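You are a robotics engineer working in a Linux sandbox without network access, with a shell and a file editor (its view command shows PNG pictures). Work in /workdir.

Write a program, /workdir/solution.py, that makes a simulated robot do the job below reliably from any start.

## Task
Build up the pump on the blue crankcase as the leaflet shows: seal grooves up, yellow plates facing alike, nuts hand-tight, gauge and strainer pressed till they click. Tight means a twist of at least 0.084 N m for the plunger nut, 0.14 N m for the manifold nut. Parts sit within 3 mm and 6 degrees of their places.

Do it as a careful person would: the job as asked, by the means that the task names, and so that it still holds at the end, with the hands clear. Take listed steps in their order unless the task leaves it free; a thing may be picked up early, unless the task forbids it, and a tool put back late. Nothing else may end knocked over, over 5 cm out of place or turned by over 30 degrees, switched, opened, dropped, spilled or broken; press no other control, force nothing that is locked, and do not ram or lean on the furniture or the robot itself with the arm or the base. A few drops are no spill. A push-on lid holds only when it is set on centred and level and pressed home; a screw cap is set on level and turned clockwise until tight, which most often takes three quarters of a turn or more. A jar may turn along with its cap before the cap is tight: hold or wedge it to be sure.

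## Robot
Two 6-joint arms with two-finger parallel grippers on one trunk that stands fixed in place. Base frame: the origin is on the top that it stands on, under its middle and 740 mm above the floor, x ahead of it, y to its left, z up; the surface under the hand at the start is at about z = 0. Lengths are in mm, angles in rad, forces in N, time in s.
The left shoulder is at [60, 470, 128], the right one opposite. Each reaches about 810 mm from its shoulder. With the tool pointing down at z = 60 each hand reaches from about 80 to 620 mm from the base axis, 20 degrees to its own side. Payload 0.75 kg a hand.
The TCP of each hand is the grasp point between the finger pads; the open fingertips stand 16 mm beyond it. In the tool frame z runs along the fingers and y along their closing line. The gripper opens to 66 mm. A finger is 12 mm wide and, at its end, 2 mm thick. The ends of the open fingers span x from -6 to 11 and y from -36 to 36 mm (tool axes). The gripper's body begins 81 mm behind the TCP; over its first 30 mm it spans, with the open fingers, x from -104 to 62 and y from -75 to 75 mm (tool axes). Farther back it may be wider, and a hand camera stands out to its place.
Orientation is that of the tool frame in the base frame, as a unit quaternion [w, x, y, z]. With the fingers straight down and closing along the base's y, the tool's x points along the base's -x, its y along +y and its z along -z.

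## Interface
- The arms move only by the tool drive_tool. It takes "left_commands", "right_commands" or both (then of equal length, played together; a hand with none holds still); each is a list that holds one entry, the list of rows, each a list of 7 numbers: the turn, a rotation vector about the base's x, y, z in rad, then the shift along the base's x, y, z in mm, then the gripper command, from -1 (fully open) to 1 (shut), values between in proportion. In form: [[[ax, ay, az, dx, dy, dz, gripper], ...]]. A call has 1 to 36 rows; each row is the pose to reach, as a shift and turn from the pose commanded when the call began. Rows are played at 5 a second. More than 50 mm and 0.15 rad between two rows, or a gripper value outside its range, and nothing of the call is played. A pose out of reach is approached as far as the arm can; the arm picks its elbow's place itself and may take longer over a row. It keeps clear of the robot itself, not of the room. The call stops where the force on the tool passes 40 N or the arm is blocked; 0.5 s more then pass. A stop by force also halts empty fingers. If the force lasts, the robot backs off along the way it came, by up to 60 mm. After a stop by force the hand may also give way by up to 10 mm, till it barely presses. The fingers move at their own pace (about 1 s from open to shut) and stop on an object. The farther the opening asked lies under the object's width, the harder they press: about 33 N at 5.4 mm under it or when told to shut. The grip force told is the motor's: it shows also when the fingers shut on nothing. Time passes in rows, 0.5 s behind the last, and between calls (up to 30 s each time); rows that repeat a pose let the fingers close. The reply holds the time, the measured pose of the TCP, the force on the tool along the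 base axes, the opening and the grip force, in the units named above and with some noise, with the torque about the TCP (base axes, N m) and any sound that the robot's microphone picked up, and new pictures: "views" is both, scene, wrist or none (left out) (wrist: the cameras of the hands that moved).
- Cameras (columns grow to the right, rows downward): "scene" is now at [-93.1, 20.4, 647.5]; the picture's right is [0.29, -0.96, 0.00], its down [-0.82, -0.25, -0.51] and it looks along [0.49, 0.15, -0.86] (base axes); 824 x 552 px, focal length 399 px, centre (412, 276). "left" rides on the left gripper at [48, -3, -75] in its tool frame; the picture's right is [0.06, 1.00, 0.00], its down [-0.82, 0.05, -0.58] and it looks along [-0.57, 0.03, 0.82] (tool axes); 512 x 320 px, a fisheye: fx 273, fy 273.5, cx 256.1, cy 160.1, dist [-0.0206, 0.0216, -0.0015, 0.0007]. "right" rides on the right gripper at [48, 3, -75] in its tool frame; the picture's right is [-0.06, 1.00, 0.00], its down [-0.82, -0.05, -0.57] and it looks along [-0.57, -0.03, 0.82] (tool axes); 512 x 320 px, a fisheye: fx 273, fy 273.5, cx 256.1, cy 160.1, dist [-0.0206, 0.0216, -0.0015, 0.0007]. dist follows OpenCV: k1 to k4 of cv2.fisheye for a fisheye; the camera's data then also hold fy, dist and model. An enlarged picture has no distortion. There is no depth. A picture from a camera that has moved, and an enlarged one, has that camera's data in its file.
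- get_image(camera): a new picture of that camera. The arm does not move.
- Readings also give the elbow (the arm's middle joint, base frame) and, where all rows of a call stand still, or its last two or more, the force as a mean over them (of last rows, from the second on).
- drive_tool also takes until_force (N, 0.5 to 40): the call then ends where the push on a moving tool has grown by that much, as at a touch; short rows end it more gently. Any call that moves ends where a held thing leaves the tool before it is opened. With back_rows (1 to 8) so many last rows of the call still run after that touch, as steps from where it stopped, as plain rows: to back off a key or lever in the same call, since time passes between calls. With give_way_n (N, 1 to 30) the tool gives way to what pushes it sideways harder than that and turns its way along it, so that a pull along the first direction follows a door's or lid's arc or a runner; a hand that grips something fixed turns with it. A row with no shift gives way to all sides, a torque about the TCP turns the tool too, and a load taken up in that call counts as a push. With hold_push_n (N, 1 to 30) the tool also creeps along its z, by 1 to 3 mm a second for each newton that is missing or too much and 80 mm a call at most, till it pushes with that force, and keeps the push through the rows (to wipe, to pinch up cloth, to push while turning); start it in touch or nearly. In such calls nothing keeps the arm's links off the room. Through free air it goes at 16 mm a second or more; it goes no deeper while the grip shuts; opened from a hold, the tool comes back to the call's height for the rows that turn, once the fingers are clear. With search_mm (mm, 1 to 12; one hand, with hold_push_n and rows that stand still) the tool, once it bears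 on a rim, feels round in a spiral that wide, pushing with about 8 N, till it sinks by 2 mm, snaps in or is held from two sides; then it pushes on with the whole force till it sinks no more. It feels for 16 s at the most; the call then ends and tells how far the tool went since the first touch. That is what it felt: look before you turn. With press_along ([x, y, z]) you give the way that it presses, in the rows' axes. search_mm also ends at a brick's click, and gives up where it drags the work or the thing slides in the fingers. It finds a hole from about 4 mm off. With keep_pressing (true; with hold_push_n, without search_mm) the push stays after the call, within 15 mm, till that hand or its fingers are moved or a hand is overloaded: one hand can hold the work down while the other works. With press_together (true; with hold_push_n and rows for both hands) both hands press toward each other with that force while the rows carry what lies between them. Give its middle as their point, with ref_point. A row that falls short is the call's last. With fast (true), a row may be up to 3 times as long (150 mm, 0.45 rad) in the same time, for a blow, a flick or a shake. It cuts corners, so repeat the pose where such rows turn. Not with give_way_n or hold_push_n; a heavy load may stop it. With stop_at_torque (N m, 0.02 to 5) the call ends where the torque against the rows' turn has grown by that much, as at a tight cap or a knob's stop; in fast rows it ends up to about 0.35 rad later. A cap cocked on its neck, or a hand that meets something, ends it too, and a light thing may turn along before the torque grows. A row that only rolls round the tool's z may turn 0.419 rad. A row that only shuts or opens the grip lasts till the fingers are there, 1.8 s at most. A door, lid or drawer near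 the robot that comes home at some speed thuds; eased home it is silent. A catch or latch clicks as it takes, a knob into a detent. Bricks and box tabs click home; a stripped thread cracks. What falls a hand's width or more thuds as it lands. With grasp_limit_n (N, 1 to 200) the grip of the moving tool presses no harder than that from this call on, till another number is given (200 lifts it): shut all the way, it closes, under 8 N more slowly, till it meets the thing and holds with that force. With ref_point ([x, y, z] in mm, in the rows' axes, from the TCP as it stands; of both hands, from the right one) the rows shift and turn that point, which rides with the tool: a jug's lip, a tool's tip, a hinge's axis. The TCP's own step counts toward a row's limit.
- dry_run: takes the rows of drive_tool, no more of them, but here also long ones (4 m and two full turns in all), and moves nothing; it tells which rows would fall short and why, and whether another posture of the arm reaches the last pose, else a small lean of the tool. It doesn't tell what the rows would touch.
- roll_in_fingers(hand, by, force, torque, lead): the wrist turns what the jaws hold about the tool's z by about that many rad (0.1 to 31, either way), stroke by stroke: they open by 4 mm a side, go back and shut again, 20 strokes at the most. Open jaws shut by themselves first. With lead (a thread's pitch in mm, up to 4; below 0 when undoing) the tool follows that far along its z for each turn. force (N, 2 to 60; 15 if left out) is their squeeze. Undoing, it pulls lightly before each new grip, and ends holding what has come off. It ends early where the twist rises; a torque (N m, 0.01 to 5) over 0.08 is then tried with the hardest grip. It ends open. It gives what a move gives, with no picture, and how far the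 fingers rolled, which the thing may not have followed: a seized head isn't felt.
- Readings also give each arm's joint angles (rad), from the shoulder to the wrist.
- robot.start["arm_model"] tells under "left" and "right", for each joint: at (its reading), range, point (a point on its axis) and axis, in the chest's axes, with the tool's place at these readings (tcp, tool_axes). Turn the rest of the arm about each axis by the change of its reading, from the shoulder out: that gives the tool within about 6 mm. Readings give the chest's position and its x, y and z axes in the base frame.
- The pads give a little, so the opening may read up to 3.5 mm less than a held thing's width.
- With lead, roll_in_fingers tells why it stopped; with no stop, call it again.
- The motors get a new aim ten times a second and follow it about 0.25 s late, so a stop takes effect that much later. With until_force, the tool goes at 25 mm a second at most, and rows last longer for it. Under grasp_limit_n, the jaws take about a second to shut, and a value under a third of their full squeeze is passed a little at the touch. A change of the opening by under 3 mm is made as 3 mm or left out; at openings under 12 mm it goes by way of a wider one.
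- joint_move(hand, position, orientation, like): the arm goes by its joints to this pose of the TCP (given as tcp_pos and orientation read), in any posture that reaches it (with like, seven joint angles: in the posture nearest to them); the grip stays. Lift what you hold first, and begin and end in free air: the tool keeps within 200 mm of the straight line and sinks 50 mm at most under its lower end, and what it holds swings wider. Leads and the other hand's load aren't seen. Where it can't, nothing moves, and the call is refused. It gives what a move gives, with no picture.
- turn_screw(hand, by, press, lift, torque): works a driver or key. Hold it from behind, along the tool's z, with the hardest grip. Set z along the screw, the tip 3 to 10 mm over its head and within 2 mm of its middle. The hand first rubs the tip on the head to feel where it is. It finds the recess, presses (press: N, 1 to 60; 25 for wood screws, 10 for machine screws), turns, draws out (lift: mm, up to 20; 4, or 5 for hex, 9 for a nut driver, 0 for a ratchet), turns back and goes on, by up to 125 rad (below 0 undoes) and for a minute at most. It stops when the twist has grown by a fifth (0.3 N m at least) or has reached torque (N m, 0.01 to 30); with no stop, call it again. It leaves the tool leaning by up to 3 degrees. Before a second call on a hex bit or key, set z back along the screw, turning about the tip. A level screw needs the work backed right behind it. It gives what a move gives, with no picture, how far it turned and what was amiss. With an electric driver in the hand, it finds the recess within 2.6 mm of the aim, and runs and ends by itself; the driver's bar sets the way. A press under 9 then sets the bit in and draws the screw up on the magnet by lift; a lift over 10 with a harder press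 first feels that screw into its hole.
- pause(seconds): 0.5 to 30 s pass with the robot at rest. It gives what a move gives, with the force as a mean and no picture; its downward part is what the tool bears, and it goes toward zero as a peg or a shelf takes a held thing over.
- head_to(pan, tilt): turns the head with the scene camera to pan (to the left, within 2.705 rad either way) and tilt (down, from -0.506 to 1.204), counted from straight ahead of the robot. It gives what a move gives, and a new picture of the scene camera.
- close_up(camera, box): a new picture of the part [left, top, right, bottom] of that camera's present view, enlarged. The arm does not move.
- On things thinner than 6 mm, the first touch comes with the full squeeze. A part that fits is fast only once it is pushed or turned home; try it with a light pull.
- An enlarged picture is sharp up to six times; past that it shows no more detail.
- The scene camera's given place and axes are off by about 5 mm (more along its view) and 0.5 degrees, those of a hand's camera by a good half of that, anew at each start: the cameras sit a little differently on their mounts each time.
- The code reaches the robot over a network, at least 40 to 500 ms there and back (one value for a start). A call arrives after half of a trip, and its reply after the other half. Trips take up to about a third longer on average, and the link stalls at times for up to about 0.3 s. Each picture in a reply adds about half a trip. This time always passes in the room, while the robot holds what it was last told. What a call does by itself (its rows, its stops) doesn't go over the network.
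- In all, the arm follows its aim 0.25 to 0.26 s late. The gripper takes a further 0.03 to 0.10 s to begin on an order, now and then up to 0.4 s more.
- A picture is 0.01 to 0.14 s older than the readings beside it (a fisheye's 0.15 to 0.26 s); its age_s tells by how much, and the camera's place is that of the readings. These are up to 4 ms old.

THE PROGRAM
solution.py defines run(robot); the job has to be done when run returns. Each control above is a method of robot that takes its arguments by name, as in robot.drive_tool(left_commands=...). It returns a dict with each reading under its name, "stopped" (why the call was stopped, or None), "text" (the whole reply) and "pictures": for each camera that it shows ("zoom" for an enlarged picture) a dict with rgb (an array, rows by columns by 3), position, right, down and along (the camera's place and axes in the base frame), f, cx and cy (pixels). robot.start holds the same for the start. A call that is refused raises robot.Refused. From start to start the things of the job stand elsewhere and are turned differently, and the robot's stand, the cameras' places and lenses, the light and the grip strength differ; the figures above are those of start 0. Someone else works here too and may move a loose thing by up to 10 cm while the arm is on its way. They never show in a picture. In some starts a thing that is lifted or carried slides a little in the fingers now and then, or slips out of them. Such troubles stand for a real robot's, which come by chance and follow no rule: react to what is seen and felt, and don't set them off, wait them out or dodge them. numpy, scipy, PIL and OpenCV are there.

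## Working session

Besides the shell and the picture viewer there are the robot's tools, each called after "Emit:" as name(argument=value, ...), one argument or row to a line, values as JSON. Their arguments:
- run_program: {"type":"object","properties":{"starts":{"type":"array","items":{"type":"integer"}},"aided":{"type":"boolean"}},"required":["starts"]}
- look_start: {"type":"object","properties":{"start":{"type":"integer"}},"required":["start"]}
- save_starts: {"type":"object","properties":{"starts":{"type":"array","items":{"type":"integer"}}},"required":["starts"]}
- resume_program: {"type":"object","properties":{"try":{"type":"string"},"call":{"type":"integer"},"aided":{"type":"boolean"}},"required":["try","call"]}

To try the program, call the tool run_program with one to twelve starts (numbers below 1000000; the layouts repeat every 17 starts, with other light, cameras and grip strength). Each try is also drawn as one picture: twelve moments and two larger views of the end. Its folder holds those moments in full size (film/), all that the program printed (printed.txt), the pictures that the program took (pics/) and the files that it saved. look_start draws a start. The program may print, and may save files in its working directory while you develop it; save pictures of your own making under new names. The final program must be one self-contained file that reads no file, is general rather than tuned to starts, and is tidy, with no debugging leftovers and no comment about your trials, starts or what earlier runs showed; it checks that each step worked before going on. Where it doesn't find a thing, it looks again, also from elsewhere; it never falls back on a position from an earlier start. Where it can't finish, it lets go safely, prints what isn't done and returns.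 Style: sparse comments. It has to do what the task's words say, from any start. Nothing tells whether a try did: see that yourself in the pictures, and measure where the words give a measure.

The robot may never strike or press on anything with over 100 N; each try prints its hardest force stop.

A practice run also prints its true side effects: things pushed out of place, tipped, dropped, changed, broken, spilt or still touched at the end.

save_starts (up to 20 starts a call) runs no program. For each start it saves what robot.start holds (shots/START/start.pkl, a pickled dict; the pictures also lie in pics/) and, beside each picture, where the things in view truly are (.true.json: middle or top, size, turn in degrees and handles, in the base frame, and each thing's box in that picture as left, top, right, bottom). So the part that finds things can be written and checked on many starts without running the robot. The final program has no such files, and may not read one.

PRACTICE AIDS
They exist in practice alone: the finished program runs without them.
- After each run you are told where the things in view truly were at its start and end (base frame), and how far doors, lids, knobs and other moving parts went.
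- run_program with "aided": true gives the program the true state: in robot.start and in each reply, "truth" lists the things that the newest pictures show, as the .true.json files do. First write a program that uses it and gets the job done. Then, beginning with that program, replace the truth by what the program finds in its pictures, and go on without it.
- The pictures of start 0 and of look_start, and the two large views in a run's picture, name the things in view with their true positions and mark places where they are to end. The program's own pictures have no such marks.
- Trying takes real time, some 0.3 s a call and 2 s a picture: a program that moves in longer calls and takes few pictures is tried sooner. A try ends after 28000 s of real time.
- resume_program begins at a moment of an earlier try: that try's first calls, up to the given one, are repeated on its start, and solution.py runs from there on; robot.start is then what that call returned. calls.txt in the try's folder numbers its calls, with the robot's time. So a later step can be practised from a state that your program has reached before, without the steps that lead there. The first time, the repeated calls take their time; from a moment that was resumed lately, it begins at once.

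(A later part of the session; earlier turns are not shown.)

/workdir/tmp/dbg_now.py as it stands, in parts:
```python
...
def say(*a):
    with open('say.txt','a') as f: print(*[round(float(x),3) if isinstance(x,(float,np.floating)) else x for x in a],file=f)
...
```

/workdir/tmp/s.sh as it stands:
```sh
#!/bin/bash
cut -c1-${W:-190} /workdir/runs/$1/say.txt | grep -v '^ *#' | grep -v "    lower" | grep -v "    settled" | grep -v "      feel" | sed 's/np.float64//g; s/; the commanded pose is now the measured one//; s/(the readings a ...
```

View /workdir/tmp/o.png

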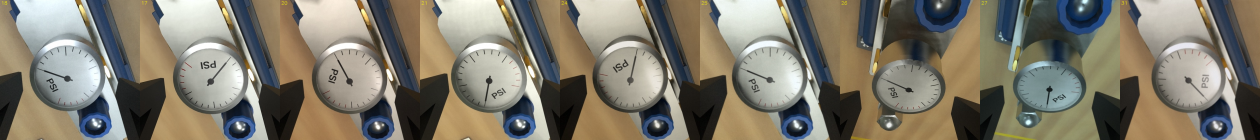

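```bash
cd /workdir; tmp/s.sh 034_start22 | grep -B6 -A7 "STOPPED.*force" | cut -c1-200; tmp/s.sh 034_start20 | grep -B4 -A2 "falls short" | cut -c1-330
```

```text
PLAN plunger nut [465.68 400.03   6.35] -> 0.0 left lean 0 merit 14.4 bold 0 t 758.2 [wall 580 cpu 64]
  see plunger nut [464.51 398.99  -0.56] moved [-1.18 -1.04 -0.61] 0.746
  see plunger nut [464.14 398.92   0.16] moved [-0.37 -0.07  0.71] 0.775
  shut 12.2 27.4 [ 1.8   0.49 -0.06] 781.6
  held [ 1.82  0.04 18.43] change [ 1.05  0.04 -0.21  0.04  0.67 -0.17] 0.939 12.2
  pump [-0.04 -0.17  0.17 -0.08 -0.   -0.01] 0.984 203.649
  STOPPED 400 drive_tool stopped in row 2 (left hand): the force on the tool passed its limit at 40 N 
    NOT settled 0 [ -4.82  -1.   -12.79 -16.61  11.75   8.69]
  peck (0, 0, 0) 0.812 12.2 796.4
  first turn 3.142 at 0.148 pull 0.195 12.3 [-1.0, 0.2, -11.0]
  range -4.27 1.13 left 7.548
  stroke 0 0.01 -3.14 left 6.92 None 12.3 [-0.31 -0.43  0.8 ] 823.4
  seated [-0.06 -0.19  6.62] 0.796 96.276
  stroke 1 0.0 -3.14 left 4.99 None 12.2 [ 0.26  0.03 -0.66] 840.4
  seated [-0.11  0.08  1.68] 0.865 104.686
DONE plunger nut 0.0 high 1.684 t 1094.0 [wall 753 cpu 74]
PLAN plunger nut [415.55  31.83   6.3 ] -> 42.0 left lean 0 merit 11.962 bold 0 t 1094.0 [wall 755 cpu 75]
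  TEXT 570 drive_tool ['left hand out of reach, approached as far as the arm can: row 5 (row 5: the arm is stretched; short by 3.0 mm and 0.035 rad)']
TROUBLE the left arm falls short 1105.7 [wall 759 cpu 75]
PLAN plunger nut [415.55  31.83   6.3 ] -> 42.0 left lean 0 merit 6.962 bold 0 t 1108.6 [wall 761 cpu 76]
  see plunger nut [414.32  31.41  -0.75] moved [-1.24 -0.43 -0.75] 0.781
```

```bash
cd /workdir; grep -n "" runs/034_start22/calls.txt | sed -n '397,402p' | cut -c1-420; echo; sed -n '569,572p' runs/034_start20/calls.txt | cut -c1-500; grep -B12 -A3 "STOPPED 400" runs/034_start22/say.txt | cut -c1-150 | tail -8; ls runs/034_start22
```

```text
397:397 789.9 s drive_tool
398:398 790.0 s close_up
399:399 790.4 s close_up
400:400 792.1 s drive_tool
401:401 793.2 s drive_tool
402:402 794.2 s drive_tool

569 1103.9 s drive_tool
570 1105.7 s drive_tool
571 1107.0 s drive_tool
572 1108.6 s drive_tool
      #76 held
  held [ 1.82  0.04 18.43] change [ 1.05  0.04 -0.21  0.04  0.67 -0.17] 0.939 12.2
      #77 pump
  pump [-0.04 -0.17  0.17 -0.08 -0.   -0.01] 0.984 203.649
  STOPPED 400 drive_tool stopped in row 2 (left hand): the force on the tool passed its limit at 40 N (the readings are from after the stop); the comm
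    NOT settled 0 [ -4.82  -1.   -12.79 -16.61  11.75   8.69]
    lower [ 0.22  0.44 -1.1 ] [-4.4, 3.7, 3.4]
    lower [ 0.22  0.42 -1.1 ] [-1.8, 0.2, 5.6]
calls.txt
film
film.png
log.pkl
pics
printed.txt
say.txt
solution.py
```

```bash
cd /workdir; python - <<'E'
import re,glob
for r in sorted(glob.glob('runs/03[124]_start*')):
    try: T={int(l.split()[0]):float(l.split()[1]) for l in open(r+'/calls.txt')}
    except Exception: continue
    for l in open(r+'/say.txt'):
        if 'out of reach' in l:
            n=int(l.split()[1]); print(r[5:],n,'dur %.1f prev %.1f'%(T[n]-T[n-1],T[n-1]-T[n-2]),l.split('can:')[1].strip()[:150])
E
```

```text
031_start7 108 dur 8.9 prev 1.7 row 36 (row 36: the arm is stretched; short by 4.0 mm and 0.017 rad)']
031_start7 156 dur 1.2 prev 1.5 row 1 (row 1: the arm is stretched; short by 9.0 mm and 0.017 rad)']
031_start7 185 dur 1.2 prev 1.4 row 1 (row 1: the arm is stretched; short by 7.0 mm and 0.017 rad)']
031_start7 193 dur 1.2 prev 1.5 row 1 (row 1: the arm is stretched; short by 5.0 mm and 0.017 rad)']
032_start0 46 dur 5.5 prev 0.0 row 21 (row 21: the arm is stretched; short by 5.0 mm and 0.035 rad)']
032_start0 955 dur 3.8 prev 1.7 row 13 (row 13: the arm is stretched; short by 8.0 mm and 0.0 rad)']
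032_start0 956 dur 4.8 prev 3.8 row 19 (row 19: the arm would meet the other arm; short by 6.0 mm and 0.0 rad)']
032_start0 959 dur 1.6 prev 1.3 row 3 (row 3: the arm would meet the other arm; short by 15.0 mm and 0.035 rad)']
032_start0 961 dur 1.3 prev 0.1 row 1 (row 1: the arm would meet the other arm; short by 6.0 mm and 0.017 rad)']
032_start0 966 dur 0.1 prev 2.3 row 5 (row 5: the arm would meet the other arm; short by 3.0 mm and 0.052 rad)']
032_start0 968 dur 0.1 prev 1.6 row 1 (row 1: the arm would meet the other arm; short by 5.0 mm and 0.035 rad)']
032_start0 970 dur 1.3 prev 1.6 row 1 (row 1: the arm would meet the other arm; short by 5.0 mm and 0.035 rad)']
032_start0 974 dur 1.3 prev 0.1 row 1 (row 1: the arm would meet the other arm; short by 13.0 mm and 0.017 rad)']
032_start0 976 dur 1.4 prev 0.0 row 1 (row 1: the arm would meet the other arm; short by 9.0 mm and 0.035 rad)']
032_start0 978 dur 1.4 prev 1.2 row 1 (row 1: the arm would meet the other arm; short by 11.0 mm and 0.035 rad)']
032_start0 982 dur 0.0 prev 2.4 row 1 (row 1: the arm would meet the other arm; short by 3.0 mm and 0.0 rad)']
032_start0 984 dur 1.3 prev 2.0 row 6 (row 6: the arm would meet the other arm; short by 3.0 mm and 0.035 rad)']
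032_start0 986 dur 1.6 prev 1.1 row 4 (row 4: the arm would meet the other arm; short by 9.0 mm and 0.035 rad)']
032_start0 989 dur 0.1 prev 1.3 row 3 (row 3: the arm would meet the other arm; short by 5.0 mm and 0.0 rad)']
032_start0 990 dur 1.7 prev 0.1 row 2 (row 2: the arm would meet the other arm; short by 4.0 mm and 0.0 rad)']
032_start0 992 dur 1.7 prev 0.9 row 1 (row 1: the arm would meet the other arm; short by 7.0 mm and 0.017 rad)']
032_start0 996 dur 2.0 prev 0.0 row 2 (row 2: the arm would meet the other arm; short by 6.0 mm and 0.017 rad)']
032_start0 997 dur 1.2 prev 2.0 row 2 (row 2: the arm would meet the other arm; short by 4.0 mm and 0.017 rad)']
032_start0 999 dur 1.8 prev 1.0 row 2 (row 2: the arm would meet the other arm; short by 4.0 mm and 0.017 rad)']
032_start0 1001 dur 2.7 prev 0.0 row 2 (row 2: the arm would meet the other arm; short by 5.0 mm and 0.017 rad)']
032_start0 1004 dur 0.8 prev 1.6 row 2 (row 2: the arm would meet the other arm; short by 5.0 mm and 0.0 rad)']
032_start0 1005 dur 1.0 prev 0.8 row 3 (row 3: the arm would meet the other arm; short by 10.0 mm and 0.017 rad)']
032_start0 1007 dur 1.1 prev 0.8 row 7 (row 7: the arm would meet the other arm; short by 11.0 mm and 0.087 rad)']
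032_start0 1009 dur 1.2 prev 1.6 row 2 (row 2: the arm would meet the other arm; short by 6.0 mm and 0.035 rad)']
032_start0 1010 dur 0.1 prev 1.2 row 1 (row 1: the arm would meet the other arm; short by 15.0 mm and 0.035 rad)']
032_start0 1011 dur 1.2 prev 0.1 row 2 (row 2: the arm would meet the other arm; short by 3.0 mm and 0.0 rad)']
032_start0 1012 dur 0.1 prev 1.2 row 1 (row 1: the arm would meet the other arm; short by 40.0 mm and 0.07 rad)']
032_start0 1015 dur 1.1 prev 1.2 row 1 (row 1: the arm would meet the other arm; short by 14.0 mm and 0.035 rad)']
032_start0 1017 dur 1.5 prev 1.4 row 1 (row 1: the arm would meet the other arm; short by 10.0 mm and 0.017 rad)']
032_start0 1019 dur 1.3 prev 0.1 row 1 (row 1: the arm would meet the other arm; short by 11.0 mm and 0.017 rad)']
032_start0 1022 dur 1.3 prev 1.3 row 3 (row 3: the arm would meet the other arm; short by 3.0 mm and 0.0 rad)']
032_start0 1023 dur 0.9 prev 1.3 row 1 (row 1: the arm would meet the other arm; short by 5.0 mm and 0.017 rad)']
032_start0 1026 dur 0.1 prev 1.0 row 1 (row 1: the arm would meet the other arm; short by 5.0 mm and 0.035 rad)']
032_start0 1028 dur 0.1 prev 1.2 row 1 (row 1: the arm would meet the other arm; short by 6.0 mm and 0.035 rad)']
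032_start0 1031 dur 1.0 prev 1.2 row 2 (row 2: the arm would meet the other arm; short by 5.0 mm and 0.0 rad)']
032_start0 1032 dur 1.4 prev 1.0 row 1 (row 1: the arm would meet the other arm; short by 7.0 mm and 0.035 rad)']
032_start0 1035 dur 1.3 prev 0.1 row 1 (row 1: the arm would meet the other arm; short by 7.0 mm and 0.035 rad)']
032_start0 1037 dur 1.3 prev 0.0 row 1 (row 1: the arm would meet the other arm; short by 7.0 mm and 0.035 rad)']
032_start0 1040 dur 1.2 prev 1.0 row 2 (row 2: the arm would meet the other arm; short by 5.0 mm and 0.0 rad)']
032_start0 1041 dur 1.4 prev 1.2 row 1 (row 1: the arm would meet the other arm; short by 5.0 mm and 0.035 rad)']
032_start0 1044 dur 0.1 prev 1.1 row 1 (row 1: the arm would meet the other arm; short by 4.0 mm and 0.035 rad)']
032_start0 1046 dur 1.2 prev 1.2 row 1 (row 1: the arm would meet the other arm; short by 4.0 mm and 0.035 rad)']Traceback (most recent call last):
  File "<stdin>", line 7, in <module>
KeyError: 1049
```

```bash
cd /workdir; ls; wc -l dev/*.py
```

```text
dev
dev_032
dev_034
dev_ctx4
dev_ctx6
pics
runs
shots
solution.py
start0
tmp
    11 dev/build.py
    53 dev/dbg.py
    73 dev/drop.py
    11 dev/e1.py
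    22 dev/e2.py
    29 dev/e3.py
    14 dev/e4.py
    20 dev/e5.py
    71 dev/lib0.py
    84 dev/off.py
   396 dev/p1_core.py
   137 dev/p2_parts.py
   377 dev/p3_arm.py
   139 dev/p4_bench.py
    98 dev/p4b_spot.py
   240 dev/p5_job.py
   312 dev/p6_handle.py
   248 dev/p7_run.py
    93 dev/p8_main.py
    51 dev/vis0.py
    52 dev/x1.py
    31 dev/x2.py
    42 dev/x3.py
    34 dev/x4.py
    13 dev/x5.py
    12 dev/x6.py
    45 dev/xb.py
  2708 total
```

```bash
cd /workdir; cat dev/p1_core.py dev/p2_parts.py
```

```text
"""Builds the plunger pump on the blue crankcase. Lengths in mm, angles in rad."""
import itertools

import cv2
import numpy as np
from scipy.spatial.transform import Rotation

UP = np.array([0.0, 0.0, 1.0])


class Trouble(Exception):
    """A step did not work."""


# ---------------------------------------------------------------- frames

def vec(*values):
    return np.array(values, float)


def norm(v):
    return float(np.linalg.norm(v))


def unit(v):
    return v / (norm(v) + 1e-18)


def wrap(angle, period=2 * np.pi):
    return (angle + period / 2) % period - period / 2


def rot_x(a):
    return np.array([[1, 0, 0], [0, np.cos(a), -np.sin(a)], [0, np.sin(a), np.cos(a)]])


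def rot_y(a):
    return np.array([[np.cos(a), 0, np.sin(a)], [0, 1, 0], [-np.sin(a), 0, np.cos(a)]])


def rot_z(a):
    return np.array([[np.cos(a), -np.sin(a), 0], [np.sin(a), np.cos(a), 0], [0, 0, 1]])


def turn(w):
    return cv2.Rodrigues(np.array(w, float))[0]


def turn_of(R):
    axis, cosine = vec(R[2, 1] - R[1, 2], R[0, 2] - R[2, 0], R[1, 0] - R[0, 1]) / 2, (np.trace(R) - 1) / 2
    return unit(axis) * np.arctan2(norm(axis), cosine) if cosine > -0.9 else Rotation.from_matrix(R).as_rotvec()


def turn_onto(a, b):
    """The least rotation that takes direction a to direction b."""
    axis = np.cross(a, b)
    return turn(unit(axis) * np.arctan2(norm(axis), a @ b))


def frame(p=(0, 0, 0), R=np.eye(3)):
    T = np.eye(4)
    T[:3, :3], T[:3, 3] = R, p
    return T


def inv(T):
    return frame(-T[:3, :3].T @ T[:3, 3], T[:3, :3].T)


def carry(T, points):
    return np.asarray(points, float) @ T[:3, :3].T + T[:3, 3]


def shifted(T, by):
    return frame(T[:3, 3] + by, T[:3, :3])


def spun(pose, angles):
    return [pose @ frame(R=rot_z(angle)) for angle in angles]


def nudge(x):
    return frame(x[:3], turn(x[3:]))


def nudge_of(T):
    return np.r_[T[:3, 3], turn_of(T[:3, :3])]


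def yaw_of(T):
    return float(np.arctan2(T[1, 0], T[0, 0]))


def tilt_of(T):
    return float(np.arccos(np.clip(T[2, 2], -1, 1)))


def facing(yaw, pitch=0.0, roll=0.0):
    """Tool axes with the fingers down and the camera looking along yaw; pitch lowers the camera's side."""
    return rot_z(yaw) @ np.diag([-1.0, 1.0, -1.0]) @ rot_y(-pitch) @ rot_x(roll)


# ---------------------------------------------------------------- shapes

class Shape:
    """Edges to look for, and the solids that may hide them."""

    def __init__(self):
        self.points, self.tangents = np.zeros((0, 3)), np.zeros((0, 3))
        self.posts, self.blocks, self.domes = [], [], []

    def add(self, points, tangents):
        self.points, self.tangents = np.vstack([self.points, points]), np.vstack([self.tangents, tangents])
        return self

    def ring(self, r, z, at=(0, 0), count=36):
        a = (np.arange(count) + 0.5) * 2 * np.pi / count
        c, s = np.cos(a), np.sin(a)
        return self.add(np.c_[at[0] + r * c, at[1] + r * s, z + 0 * a], np.c_[-s, c, 0 * a])

    def line(self, a, b, gap=4.0):
        a, b = np.array(a, float), np.array(b, float)
        count = max(2, round(norm(b - a) / gap))
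        t = (np.arange(count)[:, None] + 0.5) / count
        return self.add(a + (b - a) * t, np.tile(unit(b - a), (count, 1)))

    def outline(self, half_x, half_y, z, corner, gap=4.0):
        for s in (-1, 1):
            self.line((s * half_x, corner - half_y, z), (s * half_x, half_y - corner, z), gap)
            self.line((corner - half_x, s * half_y, z), (half_x - corner, s * half_y, z), gap)
        return self

    def post(self, r, z0, z1, at=(0, 0), sides=0):
        """An upright cylinder; sides is the number of edge points on each flank."""
        self.posts.append((at[0], at[1], r, z0, z1, sides))
        return self

    def hexagon(self, across, z0, z1):
        """A prism with flats toward +y and -y."""
        corners = [across / np.sqrt(3) * vec(np.cos(a), np.sin(a), 0) for a in np.arange(7) * np.pi / 3]
        for a, b in zip(corners, corners[1:]):
            self.line(a + z0 * UP, b + z0 * UP, across / 9).line(a + z0 * UP, a + (z1 - 0.7) * UP, (z1 - z0) / 5)
            self.line(a + (z1 - 0.35) * UP, b + (z1 - 0.35) * UP, across / 9)
        return self.post(across / 2, z0, z1 - 0.5)

    def dome(self, r, z, rise):
        self.domes.append((r, z, rise))
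        return self.post(0.85 * r, z, z + 0.5 * rise).post(0.5 * r, z, z + 0.85 * rise)

    def block(self, low, high):
        self.blocks.append((np.array(low, float), np.array(high, float)))
        return self

    def join(self, other, at=(0, 0, 0), edges=True):
        if edges:
            self.add(other.points + at, other.tangents)
        for x, y, r, z0, z1, sides in other.posts:
            self.post(r, z0 + at[2], z1 + at[2], (x + at[0], y + at[1]), sides * edges)
        for low, high in other.blocks:
            self.block(low + at, high + at)
        return self

    def squashed(self, scale):
        """Pressed along y to this share of its width, and bulging along x."""
        shape, stretch = Shape(), vec(1.25 - 0.25 * scale, scale, 1)
        shape.posts = [(x, y, r * scale, *rest) for x, y, r, *rest in self.posts]
        return shape.add(self.points * stretch, self.tangents * stretch)

    def clearance(self, points):
        """The least level distance from the points to the posts that stand higher than they are."""
        return min(np.min(np.hypot(points[:, 0] - x, points[:, 1] - y) - r, where=points[:, 2] < z1, initial=np.inf)
                   for x, y, r, _, z1, _ in self.posts)

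    def hides(self, points, eye, slack=0.25):
        ray = eye - points + 1e-9
        hidden = np.zeros(len(points), bool)
        a = (ray[:, :2] ** 2).sum(1)
        for x, y, r, z0, z1, _ in self.posts:
            off = points[:, :2] - (x, y)
            b = (off * ray[:, :2]).sum(1)
            d = b * b - a * ((off ** 2).sum(1) - (r - slack) ** 2)
            root = np.sqrt(np.maximum(d, 0))
            t0, t1 = (z0 + slack - points[:, 2]) / ray[:, 2], (z1 - slack - points[:, 2]) / ray[:, 2]
            enter = np.maximum(np.maximum((-b - root) / a, np.minimum(t0, t1)), 0)
            hidden |= (d > 0) & (np.minimum(np.minimum((root - b) / a, np.maximum(t0, t1)), 1) > enter)
        for low, high in self.blocks:
            t0, t1 = (low + slack - points) / ray, (high - slack - points) / ray
            hidden |= np.minimum(np.maximum(t0, t1).min(1), 1) > np.maximum(np.minimum(t0, t1).max(1), 0)
        return hidden

    def edges(self, eye):
        points, tangents = [self.points], [self.tangents]
        for x, y, r, z0, z1, sides in self.posts:
            away = np.hypot(eye[0] - x, eye[1] - y)
            if sides and away > 1.5 * r:
                for s in (-1, 1):
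                    a = np.arctan2(eye[1] - y, eye[0] - x) + s * np.arccos(r / away)
                    z = z0 + (z1 - z0) * (np.arange(sides) + 0.5) / sides
                    points.append(np.c_[x + r * np.cos(a) + 0 * z, y + r * np.sin(a) + 0 * z, z])
                    tangents.append(np.tile(UP, (sides, 1)))
        for r, z, rise in self.domes:
            way = unit((eye - z * UP) / (r, r, rise))
            side = unit(np.cross(way, UP))
            a = np.linspace(0.25, np.pi - 0.25, 14)[:, None]
            points.append((np.cos(a) * side + np.sin(a) * np.cross(side, way)) * (r, r, rise) + z * UP)
            tangents.append((np.cos(a) * np.cross(side, way) - np.sin(a) * side) * (r, r, rise))
        points, tangents = np.vstack(points), np.vstack(tangents)
        seen = ~self.hides(points, eye)
        return points[seen], tangents[seen]


def solids(shape, pose):
    """For each solid of a shape, the corners of its foot and of its top."""
    circle = np.c_[np.cos(np.arange(16) * np.pi / 8), np.sin(np.arange(16) * np.pi / 8)]
    outlines = [(circle * r + (x, y), z0, z1) for x, y, r, z0, z1, _ in shape.posts]
    outlines += [(np.array([(a[0], b[1]) for a in (low, high) for b in (low, high)]), low[2], high[2])
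                 for low, high in shape.blocks]
    return [carry(pose, [(x, y, z) for x, y in outline for z in (z0, z1)]) for outline, z0, z1 in outlines]


# ---------------------------------------------------------------- pictures

def picture_pose(picture):
    u, _, v = np.linalg.svd(np.array([picture["right"], picture["down"], picture["along"]], float).T)
    return frame(picture["position"], u @ v)


def pick_up(image, uv):
    uv = np.atleast_2d(uv).astype(np.float32)
    flat = uv[None] if uv.ndim == 2 else uv
    out = cv2.remap(image, flat[..., 0], flat[..., 1], cv2.INTER_LINEAR, borderMode=cv2.BORDER_REPLICATE)
    return out[0] if uv.ndim == 2 else out


def direction_field(image, floor=0.02):
    """Per pixel, the doubled edge direction, of length near 1 on a clear edge."""
    gx, gy = cv2.Sobel(image, -1, 1, 0) / 8, cv2.Sobel(image, -1, 0, 1) / 8
    xx, xy, yy = (gx * gx).sum(2), (gx * gy).sum(2), (gy * gy).sum(2)
    scale = xx + yy + floor ** 2
    return (xx - yy) / scale, 2 * xy / scale


class Fit:
    def __init__(self, pose, information, share, count):
        self.pose, self.information, self.share, self.count = pose, information, share, count


class View:
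    """An undistorted picture and the pose of its camera."""

    def __init__(self, picture, pose=None, scale=1.0):
        self.rgb = cv2.resize(np.ascontiguousarray(picture["rgb"][..., :3]), None, fx=scale, fy=scale, interpolation=cv2.INTER_AREA)
        self.f, self.centre = scale * picture["f"], scale * vec(picture["cx"], picture["cy"]) - 0.5
        self.pose = picture_pose(picture) if pose is None else pose
        self.image = cv2.GaussianBlur(np.sqrt(self.rgb.astype(np.float32) / 255), (0, 0), 0.7)
        self.open = np.zeros(self.rgb.shape[:2], np.float32)
        self.open[3:-3, 3:-3] = 1
        self.fields = {}

    @property
    def eye(self):
        return self.pose[:3, 3]

    def pixels(self, local):
        return self.f * local[..., :2] / np.maximum(local[..., 2:], 1e-3) + self.centre

    def project(self, points):
        return self.pixels(carry(inv(self.pose), points))

    def onto(self, uv, z):
        ray = self.pose[:3, :3] @ np.r_[(np.asarray(uv) - self.centre) / self.f, 1]
        return self.eye + ray * (z - self.eye[2]) / ray[2]

    def shows(self, uv):
        return pick_up(self.open, uv) > 0.99

    def cover(self, points, margin=3):
        """Marks the hull of these points as hidden."""
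        uv = np.clip(self.project(points), -1e4, 1e4).astype(np.int32)
        hull = cv2.convexHull(uv)
        cv2.fillConvexPoly(self.open, hull, 0)
        cv2.polylines(self.open, [hull], True, 0, 2 * margin)
        self.fields = {}

    def from_above(self, image, low, size, z, cell):
        """The image as it falls on the plane z; rows run along y, columns along x."""
        K = np.array([[self.f, 0, self.centre[0]], [0, self.f, self.centre[1]], [0, 0, 1]])
        H = K @ inv(self.pose)[:3] @ np.array([[cell, 0, low[0]], [0, cell, low[1]], [0, 0, z], [0, 0, 1]])
        return cv2.warpPerspective(image, H, tuple(int(s) for s in size), flags=cv2.INTER_LINEAR | cv2.WARP_INVERSE_MAP)

    def tints(self, table=None):
        """Per pixel, how much redder, yellower and brighter than the wood it is; table marks where wood is expected."""
        log = np.log(cv2.GaussianBlur(self.image, (0, 0), 0.5) + 0.02)
        tints = np.dstack([log[..., 0] - log[..., 1], log[..., 1] - log[..., 2], log.mean(2)])
        sample = tints[::3, ::3][(self.open if table is None else table)[::3, ::3] > 0]
        warm = sample[(sample[:, 0] > 0.02) & (sample[:, 1] > 0.07) & (sample[:, 2] > -0.8)]
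        return self.without_tape(tints - np.median(warm if len(warm) > 50 else tints.reshape(-1, 3), axis=0))

    def without_tape(self, tints):
        """Makes long yellow strips look like wood. What touches them and is redder or greener stays."""
        green = tints[..., 0] < -0.2
        _, labels, boxes, _ = cv2.connectedComponentsWithStats(np.uint8((tints[..., 1] > 0.06) & ~green))
        scale, lengths = self.f / self.eye[2], np.hypot(boxes[:, 2], boxes[:, 3])
        for label in np.nonzero((lengths > 60 * scale) & (boxes[:, 4] < 22 * scale * lengths))[0]:
            strip = labels == label
            redder = tints[..., 0] > np.median(tints[strip, 0]) + 0.03
            tints[(cv2.dilate(np.uint8(strip), np.ones((3, 3))) > 0) & ~redder & ~green & bool(label)] = 0
        return tints

    def trace(self, shape, pose):
        """The shape's visible edge points, their pixels and the edge normals there."""
        to_camera = inv(self.pose) @ pose
        points, tangents = shape.edges(inv(to_camera)[:3, 3])
        uv = self.pixels(carry(to_camera, points))
        along = self.pixels(carry(to_camera, points + 0.01 * tangents)) - uv
        along /= np.linalg.norm(along, axis=1, keepdims=True) + 1e-12
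        return points, uv, np.c_[-along[:, 1], along[:, 0]]

    def search(self, shape, pose, radius, plane=None):
        """Slides the shape by up to radius mm, square to plane or to the view, to where its edges match best."""
        points, uv, normals = self.trace(shape, pose)
        depth = carry(inv(self.pose) @ pose, points)[:, 2].mean()
        shrink = 1.25 ** max(0, round(np.log(self.f / depth / 1.5) / np.log(1.25)))
        size = (np.array(self.rgb.shape[1::-1]) / shrink).astype(int)
        scale = size / np.array(self.rgb.shape[1::-1])
        r = int(radius * self.f / depth / shrink) + 1
        if shrink not in self.fields:
            small = cv2.GaussianBlur(cv2.resize(self.image, size, interpolation=cv2.INTER_AREA), (0, 0), 0.7)
            clear = cv2.resize(self.open, size, interpolation=cv2.INTER_AREA)
            self.fields[shrink] = [cv2.GaussianBlur(field, (0, 0), 0.8) * clear for field in direction_field(small)]
        fields = [cv2.copyMakeBorder(field, *[2 * r + 2] * 4, cv2.BORDER_CONSTANT) for field in self.fields[shrink]]
        votes = np.zeros((2 * r + 1, 2 * r + 1), np.float32)
        for (u, v), (x, y) in zip(np.round((uv + 0.5) * scale - 0.5).astype(int) + r + 2, normals):
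            if 0 <= u < fields[0].shape[1] - 2 * r and 0 <= v < fields[0].shape[0] - 2 * r:
                window = np.s_[v:v + 2 * r + 1, u:u + 2 * r + 1]
                votes += (x * x - y * y) * fields[0][window] + 2 * x * y * fields[1][window]
        row, column = np.unravel_index(votes.argmax(), votes.shape)
        slide = np.r_[(vec(column, row) - r) / scale * depth / self.f, 0]
        slide, sight = self.pose[:3, :3] @ slide, carry(pose, points).mean(0) - self.eye
        return shifted(pose, slide if plane is None else slide - (sight + slide) * (slide @ plane) / ((sight + slide) @ plane))

    def nearest_edges(self, uv, normals, reach):
        steps = np.arange(-reach - 1, reach + 1.01, 0.5)
        line = uv[:, None] + steps[None, :, None] * normals[:, None]
        across = normals[:, None, ::-1] * (1.5, -1.5)
        profile = sum(pick_up(self.image, line + k * across) for k in (-1, 0, 1)) / 3
        slope, steps = np.linalg.norm(profile[:, 2:] - profile[:, :-2], axis=2), steps[1:-1]
        peak = (slope[:, 1:-1] > slope[:, 2:]) & (slope[:, 1:-1] >= slope[:, :-2])
        merit = peak * np.minimum(slope[:, 1:-1], 0.07) * np.exp(-0.5 * (steps[1:-1] / (0.7 * reach)) ** 2)
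        k, i = np.arange(len(uv)), merit.argmax(1) + 1
        a, b, c = slope[k, i - 1], slope[k, i], slope[k, i + 1]
        offset = steps[i] + 0.25 * (a - c) / np.minimum(a - 2 * b + c, -1e-6)
        strength = np.clip((b - 0.012) / 0.03, 0, 1) * (merit.max(1) > 0)
        return np.where(strength > 0, offset, 0), strength

    def fit(self, shape, pose, spread, prior=None, reaches=(8, 5, 3, 2)):
        """Moves the pose till the shape's edges lie on the picture's; spread is the doubt about prior."""
        prior = pose if prior is None else prior
        stiffness = np.diag(1 / np.array(spread, float) ** 2)
        for reach in reaches:
            points, uv, normals = self.trace(shape, pose)
            keep = self.shows(uv) if len(uv) else []
            if np.sum(keep) < 6:
                return Fit(pose, np.zeros((6, 6)), 0.0, 0)
            points, uv, normals = points[keep], uv[keep], normals[keep]
            offset, strength = self.nearest_edges(uv, normals, reach)
            goal, soft = (uv * normals).sum(1) + offset, max(0.6, reach / 4)
            for step in range(5):
                to_camera = inv(self.pose) @ pose
                local = carry(to_camera, points)
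                miss = goal - (self.pixels(local) * normals).sum(1)
                pull = np.c_[normals, -(normals * local[:, :2]).sum(1) / local[:, 2]] * self.f / local[:, 2:]
                pull = pull @ to_camera[:3, :3]
                J = np.c_[pull, np.cross(points, pull)]
                weight = strength / (1 + (miss / (soft * max(1, 3 - step))) ** 2) / (2 * soft) ** 2
                information = J.T @ (J * weight[:, None])
                gradient = J.T @ (weight * miss) + stiffness @ nudge_of(inv(pose) @ prior)
                pose = pose @ nudge(np.linalg.solve(information + stiffness, gradient))
        matched = strength * (np.abs(miss) < 1.2)
        return Fit(pose, information, float(matched.mean()), float(matched.sum()))

    def best_fit(self, shape, poses, spread):
        fits = [self.fit(shape, pose, spread, reaches=(14, 10, 6, 4, 3, 2)) for pose in poses]
        return max(fits, key=lambda fit: fit.count)

    def locate(self, shape, pose, radius, spread, turns=(0,), enough=0.7, plane=None):
        """Search and fit, from the pose turned (about plane or the view) by each of turns till one fits well."""
        best = None
        for angle in turns:
            axis = unit(pose[:3, 3] - self.eye) if plane is None else plane
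            start = frame(pose[:3, 3], turn(angle * axis) @ pose[:3, :3])
            fit = self.fit(shape, self.search(shape, start, radius, plane), spread, reaches=(14, 10, 6, 4, 3, 2))
            best = fit if best is None or fit.count > best.count else best
            if best.share > enough:
                break
        return best


# ---------------------------------------------------------------- the pump

DECK, ROD_TOP, CROWN, STUD_TOP = 82.0, 121.4, 134.0, 146.3
RODS, STUDS = (-42.0, 0.0, 42.0), (-76.0, 76.0)


def crankcase_shape():
    """The bare crankcase: y along the row of rods, the yellow plate toward -x."""
    shape = Shape().outline(25.7, 89.6, DECK, 6).outline(50, 115, 8, 4, gap=6)
    shape.block((-25.5, -89, 0), (25.5, 89, DECK - 1.2)).block((-45, -80, 0), (45, 80, 60))
    shape.block((-10, -115, 27), (10, 0, 52)).block((-50, -115, 0), (50, 115, 8))
    for x in (-38, 38):
        shape.post(7, 8, 14, (x, -103)).post(7, 8, 14, (x, 103))
    for y in RODS:
        shape.ring(12.5, DECK, (0, y), 24).ring(3, ROD_TOP, (0, y), 10).post(3.9, DECK - 2, ROD_TOP - 2, (0, y), 8)
    for y in STUDS:
        shape.ring(3, STUD_TOP, (0, y), 10).post(3.85, DECK, STUD_TOP - 3, (0, y), 12)
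    return shape


def manifold_shape():
    """Lying along y as it sits on the pump: the red port toward -y."""
    shape = Shape().block((-19, -62, 0), (19, 62, 52)).block((-11.4, -76, 0), (11.4, 76, 52))
    shape.block((-22, -50, 28), (22, 50, 44))
    a = (np.arange(14) + 0.5) * np.pi / 14
    for s in (-1, 1):
        shape.ring(12.4, 52, (0, 21 * s), 28).ring(5.05, 52, (0, 21 * s), 16).ring(6.4, 52, (0, 21 * s), 16)
        shape.ring(4.4, 52, (0, 76 * s), 16).post(11.4, 0, 52, (0, 76 * s)).line((19.05 * s, -52, 52), (19.05 * s, 52, 52))
        shape.add(np.c_[11.4 * np.cos(a), s * (76 + 11.4 * np.sin(a)), 52 + 0 * a], np.c_[-np.sin(a), s * np.cos(a), 0 * a])
        for x in (-11.4, 11.4):
            shape.line((x, 65 * s, 52), (x, 76 * s, 52), 3)
    return shape


def turned(rings, *posts):
    shape = Shape()
    for r, z in rings:
        shape.ring(r, z, count=int(np.clip(3 * r, 12, 36)))
    for r, z0, z1, sides in posts:
        shape.post(r, z0, z1, sides=sides)
    return shape


def dome_nut(across, height, r, rise):
    return Shape().hexagon(across, 0, height).ring(r, height).dome(r, height, rise)


class Kind:
    """A sort of part. It is gripped across width at the height hold, with the force squeeze, by a hand that may lean."""

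    def __init__(self, name, colour, shape, width, height, hold, squeeze, lean=0.4, flats=0):
        self.name, self.colour, self.shape, self.width, self.height = name, colour, shape, width, height
        self.hold, self.squeeze, self.lean, self.flats = hold, squeeze, lean, flats
        self.size = max(height, 2 * np.abs(shape.points[:, :2]).max())
        self.end_for_end = frame(height * UP, rot_x(np.pi))
        self.hull = np.vstack([*solids(shape, np.eye(4)), shape.points[::3] * (1, 1, 0)])


OIL_SEAL = Kind("oil seal", "black", turned([(12, 8.54), (9.42, 9), (5.34, 9), (7.84, 8.3), (12, 0.6), (4.1, 0)], (12, 0, 8.4, 4)),
                24, 9, 6.2, 10)
PLUNGER = Kind("ceramic plunger", "white", turned([(8, 29), (7.2, 30), (4.23, 30), (8, 0.45), (4.23, 0)], (8, 0, 29, 10)),
               16, 30, 19, 20)
PLUNGER_NUT = Kind("plunger nut", "brass", dome_nut(13, 9.3, 6.2, 3.2), 13, 12.6, 5.5, 27, lean=0, flats=6)
HOUSING = Kind("seal housing", "brass",
               turned([(14, 11.25), (13.32, 12), (8.35, 12), (14, 6.85), (14, 4), (14, 0.15), (8.35, 0)], (14, 0, 11.2, 4)),
               28, 12, 6.5, 20)
WATER_SEAL = Kind("water seal", "green",
                  turned([(12, 8.7), (11.38, 9.3), (8.9, 9.25), (8.09, 9.25), (11.9, 0.7), (8.09, 0)], (12, 0, 8.4, 4)),
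                  24, 9.3, 5.8, 3.2)
MANIFOLD = Kind("pump manifold", "steel", manifold_shape(), 40, 52, 34, 200, flats=2)
CAP_NUT = Kind("manifold nut", "steel", dome_nut(19, 13.8, 8.9, 5.5), 19, 19.3, 6.5, 27, lean=0, flats=6)
GAUGE = Kind("gauge", "white", turned([(20, 44.5), (17.5, 45), (1.75, 43.5), (19, 26.4)], (19, 26.4, 42, 8), (20, 41, 44.4, 0),
                                      (4.9, 0, 26, 0)), 39, 45, 35, 30, lean=0.8)
STRAINER = Kind("strainer", "blue", turned([(10.7, 12), (10.5, 33.5), (7.5, 33.5), (4.9, 0.8), (4.9, 5.4)],
                                           (11, 12.6, 33, 10), (4.9, 0, 12.4, 6)), 22, 33.5, 23, 30, lean=0.8)
KINDS = (OIL_SEAL, PLUNGER, PLUNGER_NUT, HOUSING, WATER_SEAL, MANIFOLD, CAP_NUT, GAUGE, STRAINER)
PLUGS = (GAUGE, STRAINER)
GROOVES = {OIL_SEAL: (6, 10), WATER_SEAL: (8.6, 10.2)}   # the radii between which a seal's face shows its groove
LYING = rot_y(np.pi / 2) @ rot_z(np.pi)


class Part:
    """A loose part; the origin of its pose is the middle of its foot. It may stand in for another in a plan."""

    def __init__(self, kind, pose, merit=1.0, instead=None):
        self.kind, self.pose, self.merit, self.instead = kind, pose, merit, instead
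        self.failed, self.reversals = [], 0

    @property
    def middle(self):
        return carry(self.pose, UP * self.kind.height / 2)

    @property
    def posture(self):
        """1 upright, 0 on its side, -1 upside down."""
        return round(self.pose[2, 2])

    def level_pose(self):
        """The pose made exactly upright or, for a part on its side, exactly level with its x up."""
        if self.posture:
            R = turn_onto(self.pose[:3, 2], self.posture * UP) @ self.pose[:3, :3]
        else:
            R = rot_z(np.arctan2(self.pose[1, 2], self.pose[0, 2])) @ LYING
        return frame(self.middle, R) @ frame(-UP * self.kind.height / 2)


class Seat:
    """A part's place on the pump: its foot at the height z, with the fingers above floor.

    On the way down the foot meets its rod or hole at the height entry, and is surely on once it is bite lower.
    Fingertips that stand span apart press on its top."""

    def __init__(self, kind, y, z, floor, entry, bite, span=0.0):
        self.kind, self.y, self.z, self.floor, self.entry, self.bite, self.span = kind, y, z, floor, entry, bite, span
        self.pose, self.way = frame((0, y, z)), entry - z


SEATS = (*(Seat(OIL_SEAL, y, DECK - 9, DECK, ROD_TOP, 6, 19) for y in RODS),
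         *(Seat(PLUNGER, y, DECK + 1, DECK, ROD_TOP, 6, 11) for y in RODS),
         *(Seat(PLUNGER_NUT, y, DECK + 31, DECK + 31, ROD_TOP, 0.5) for y in RODS),
         *(Seat(HOUSING, y, DECK, DECK, 123, 17, 20) for y in RODS),
         *(Seat(WATER_SEAL, y, DECK + 12, DECK + 12, 124, 7, 19) for y in RODS),
         Seat(MANIFOLD, 0, DECK, DECK, STUD_TOP, 8, 26),
         *(Seat(CAP_NUT, y, CROWN, CROWN, STUD_TOP, 3.5) for y in STUDS),
         Seat(STRAINER, 21, CROWN - 12, CROWN, CROWN, 3.5, 16),
         Seat(GAUGE, -21, CROWN - 13, CROWN, CROWN, 3.5, 26))


def unlike_wood(tints):
    red, yellow, bright = np.moveaxis(tints, -1, 0)
    return (np.abs(red) > 0.045) | (np.abs(yellow) > 0.075) | (bright < -0.42)


def blueness(image):
    return image[..., 2] - np.maximum(image[..., 0], image[..., 1] - 0.02)
```

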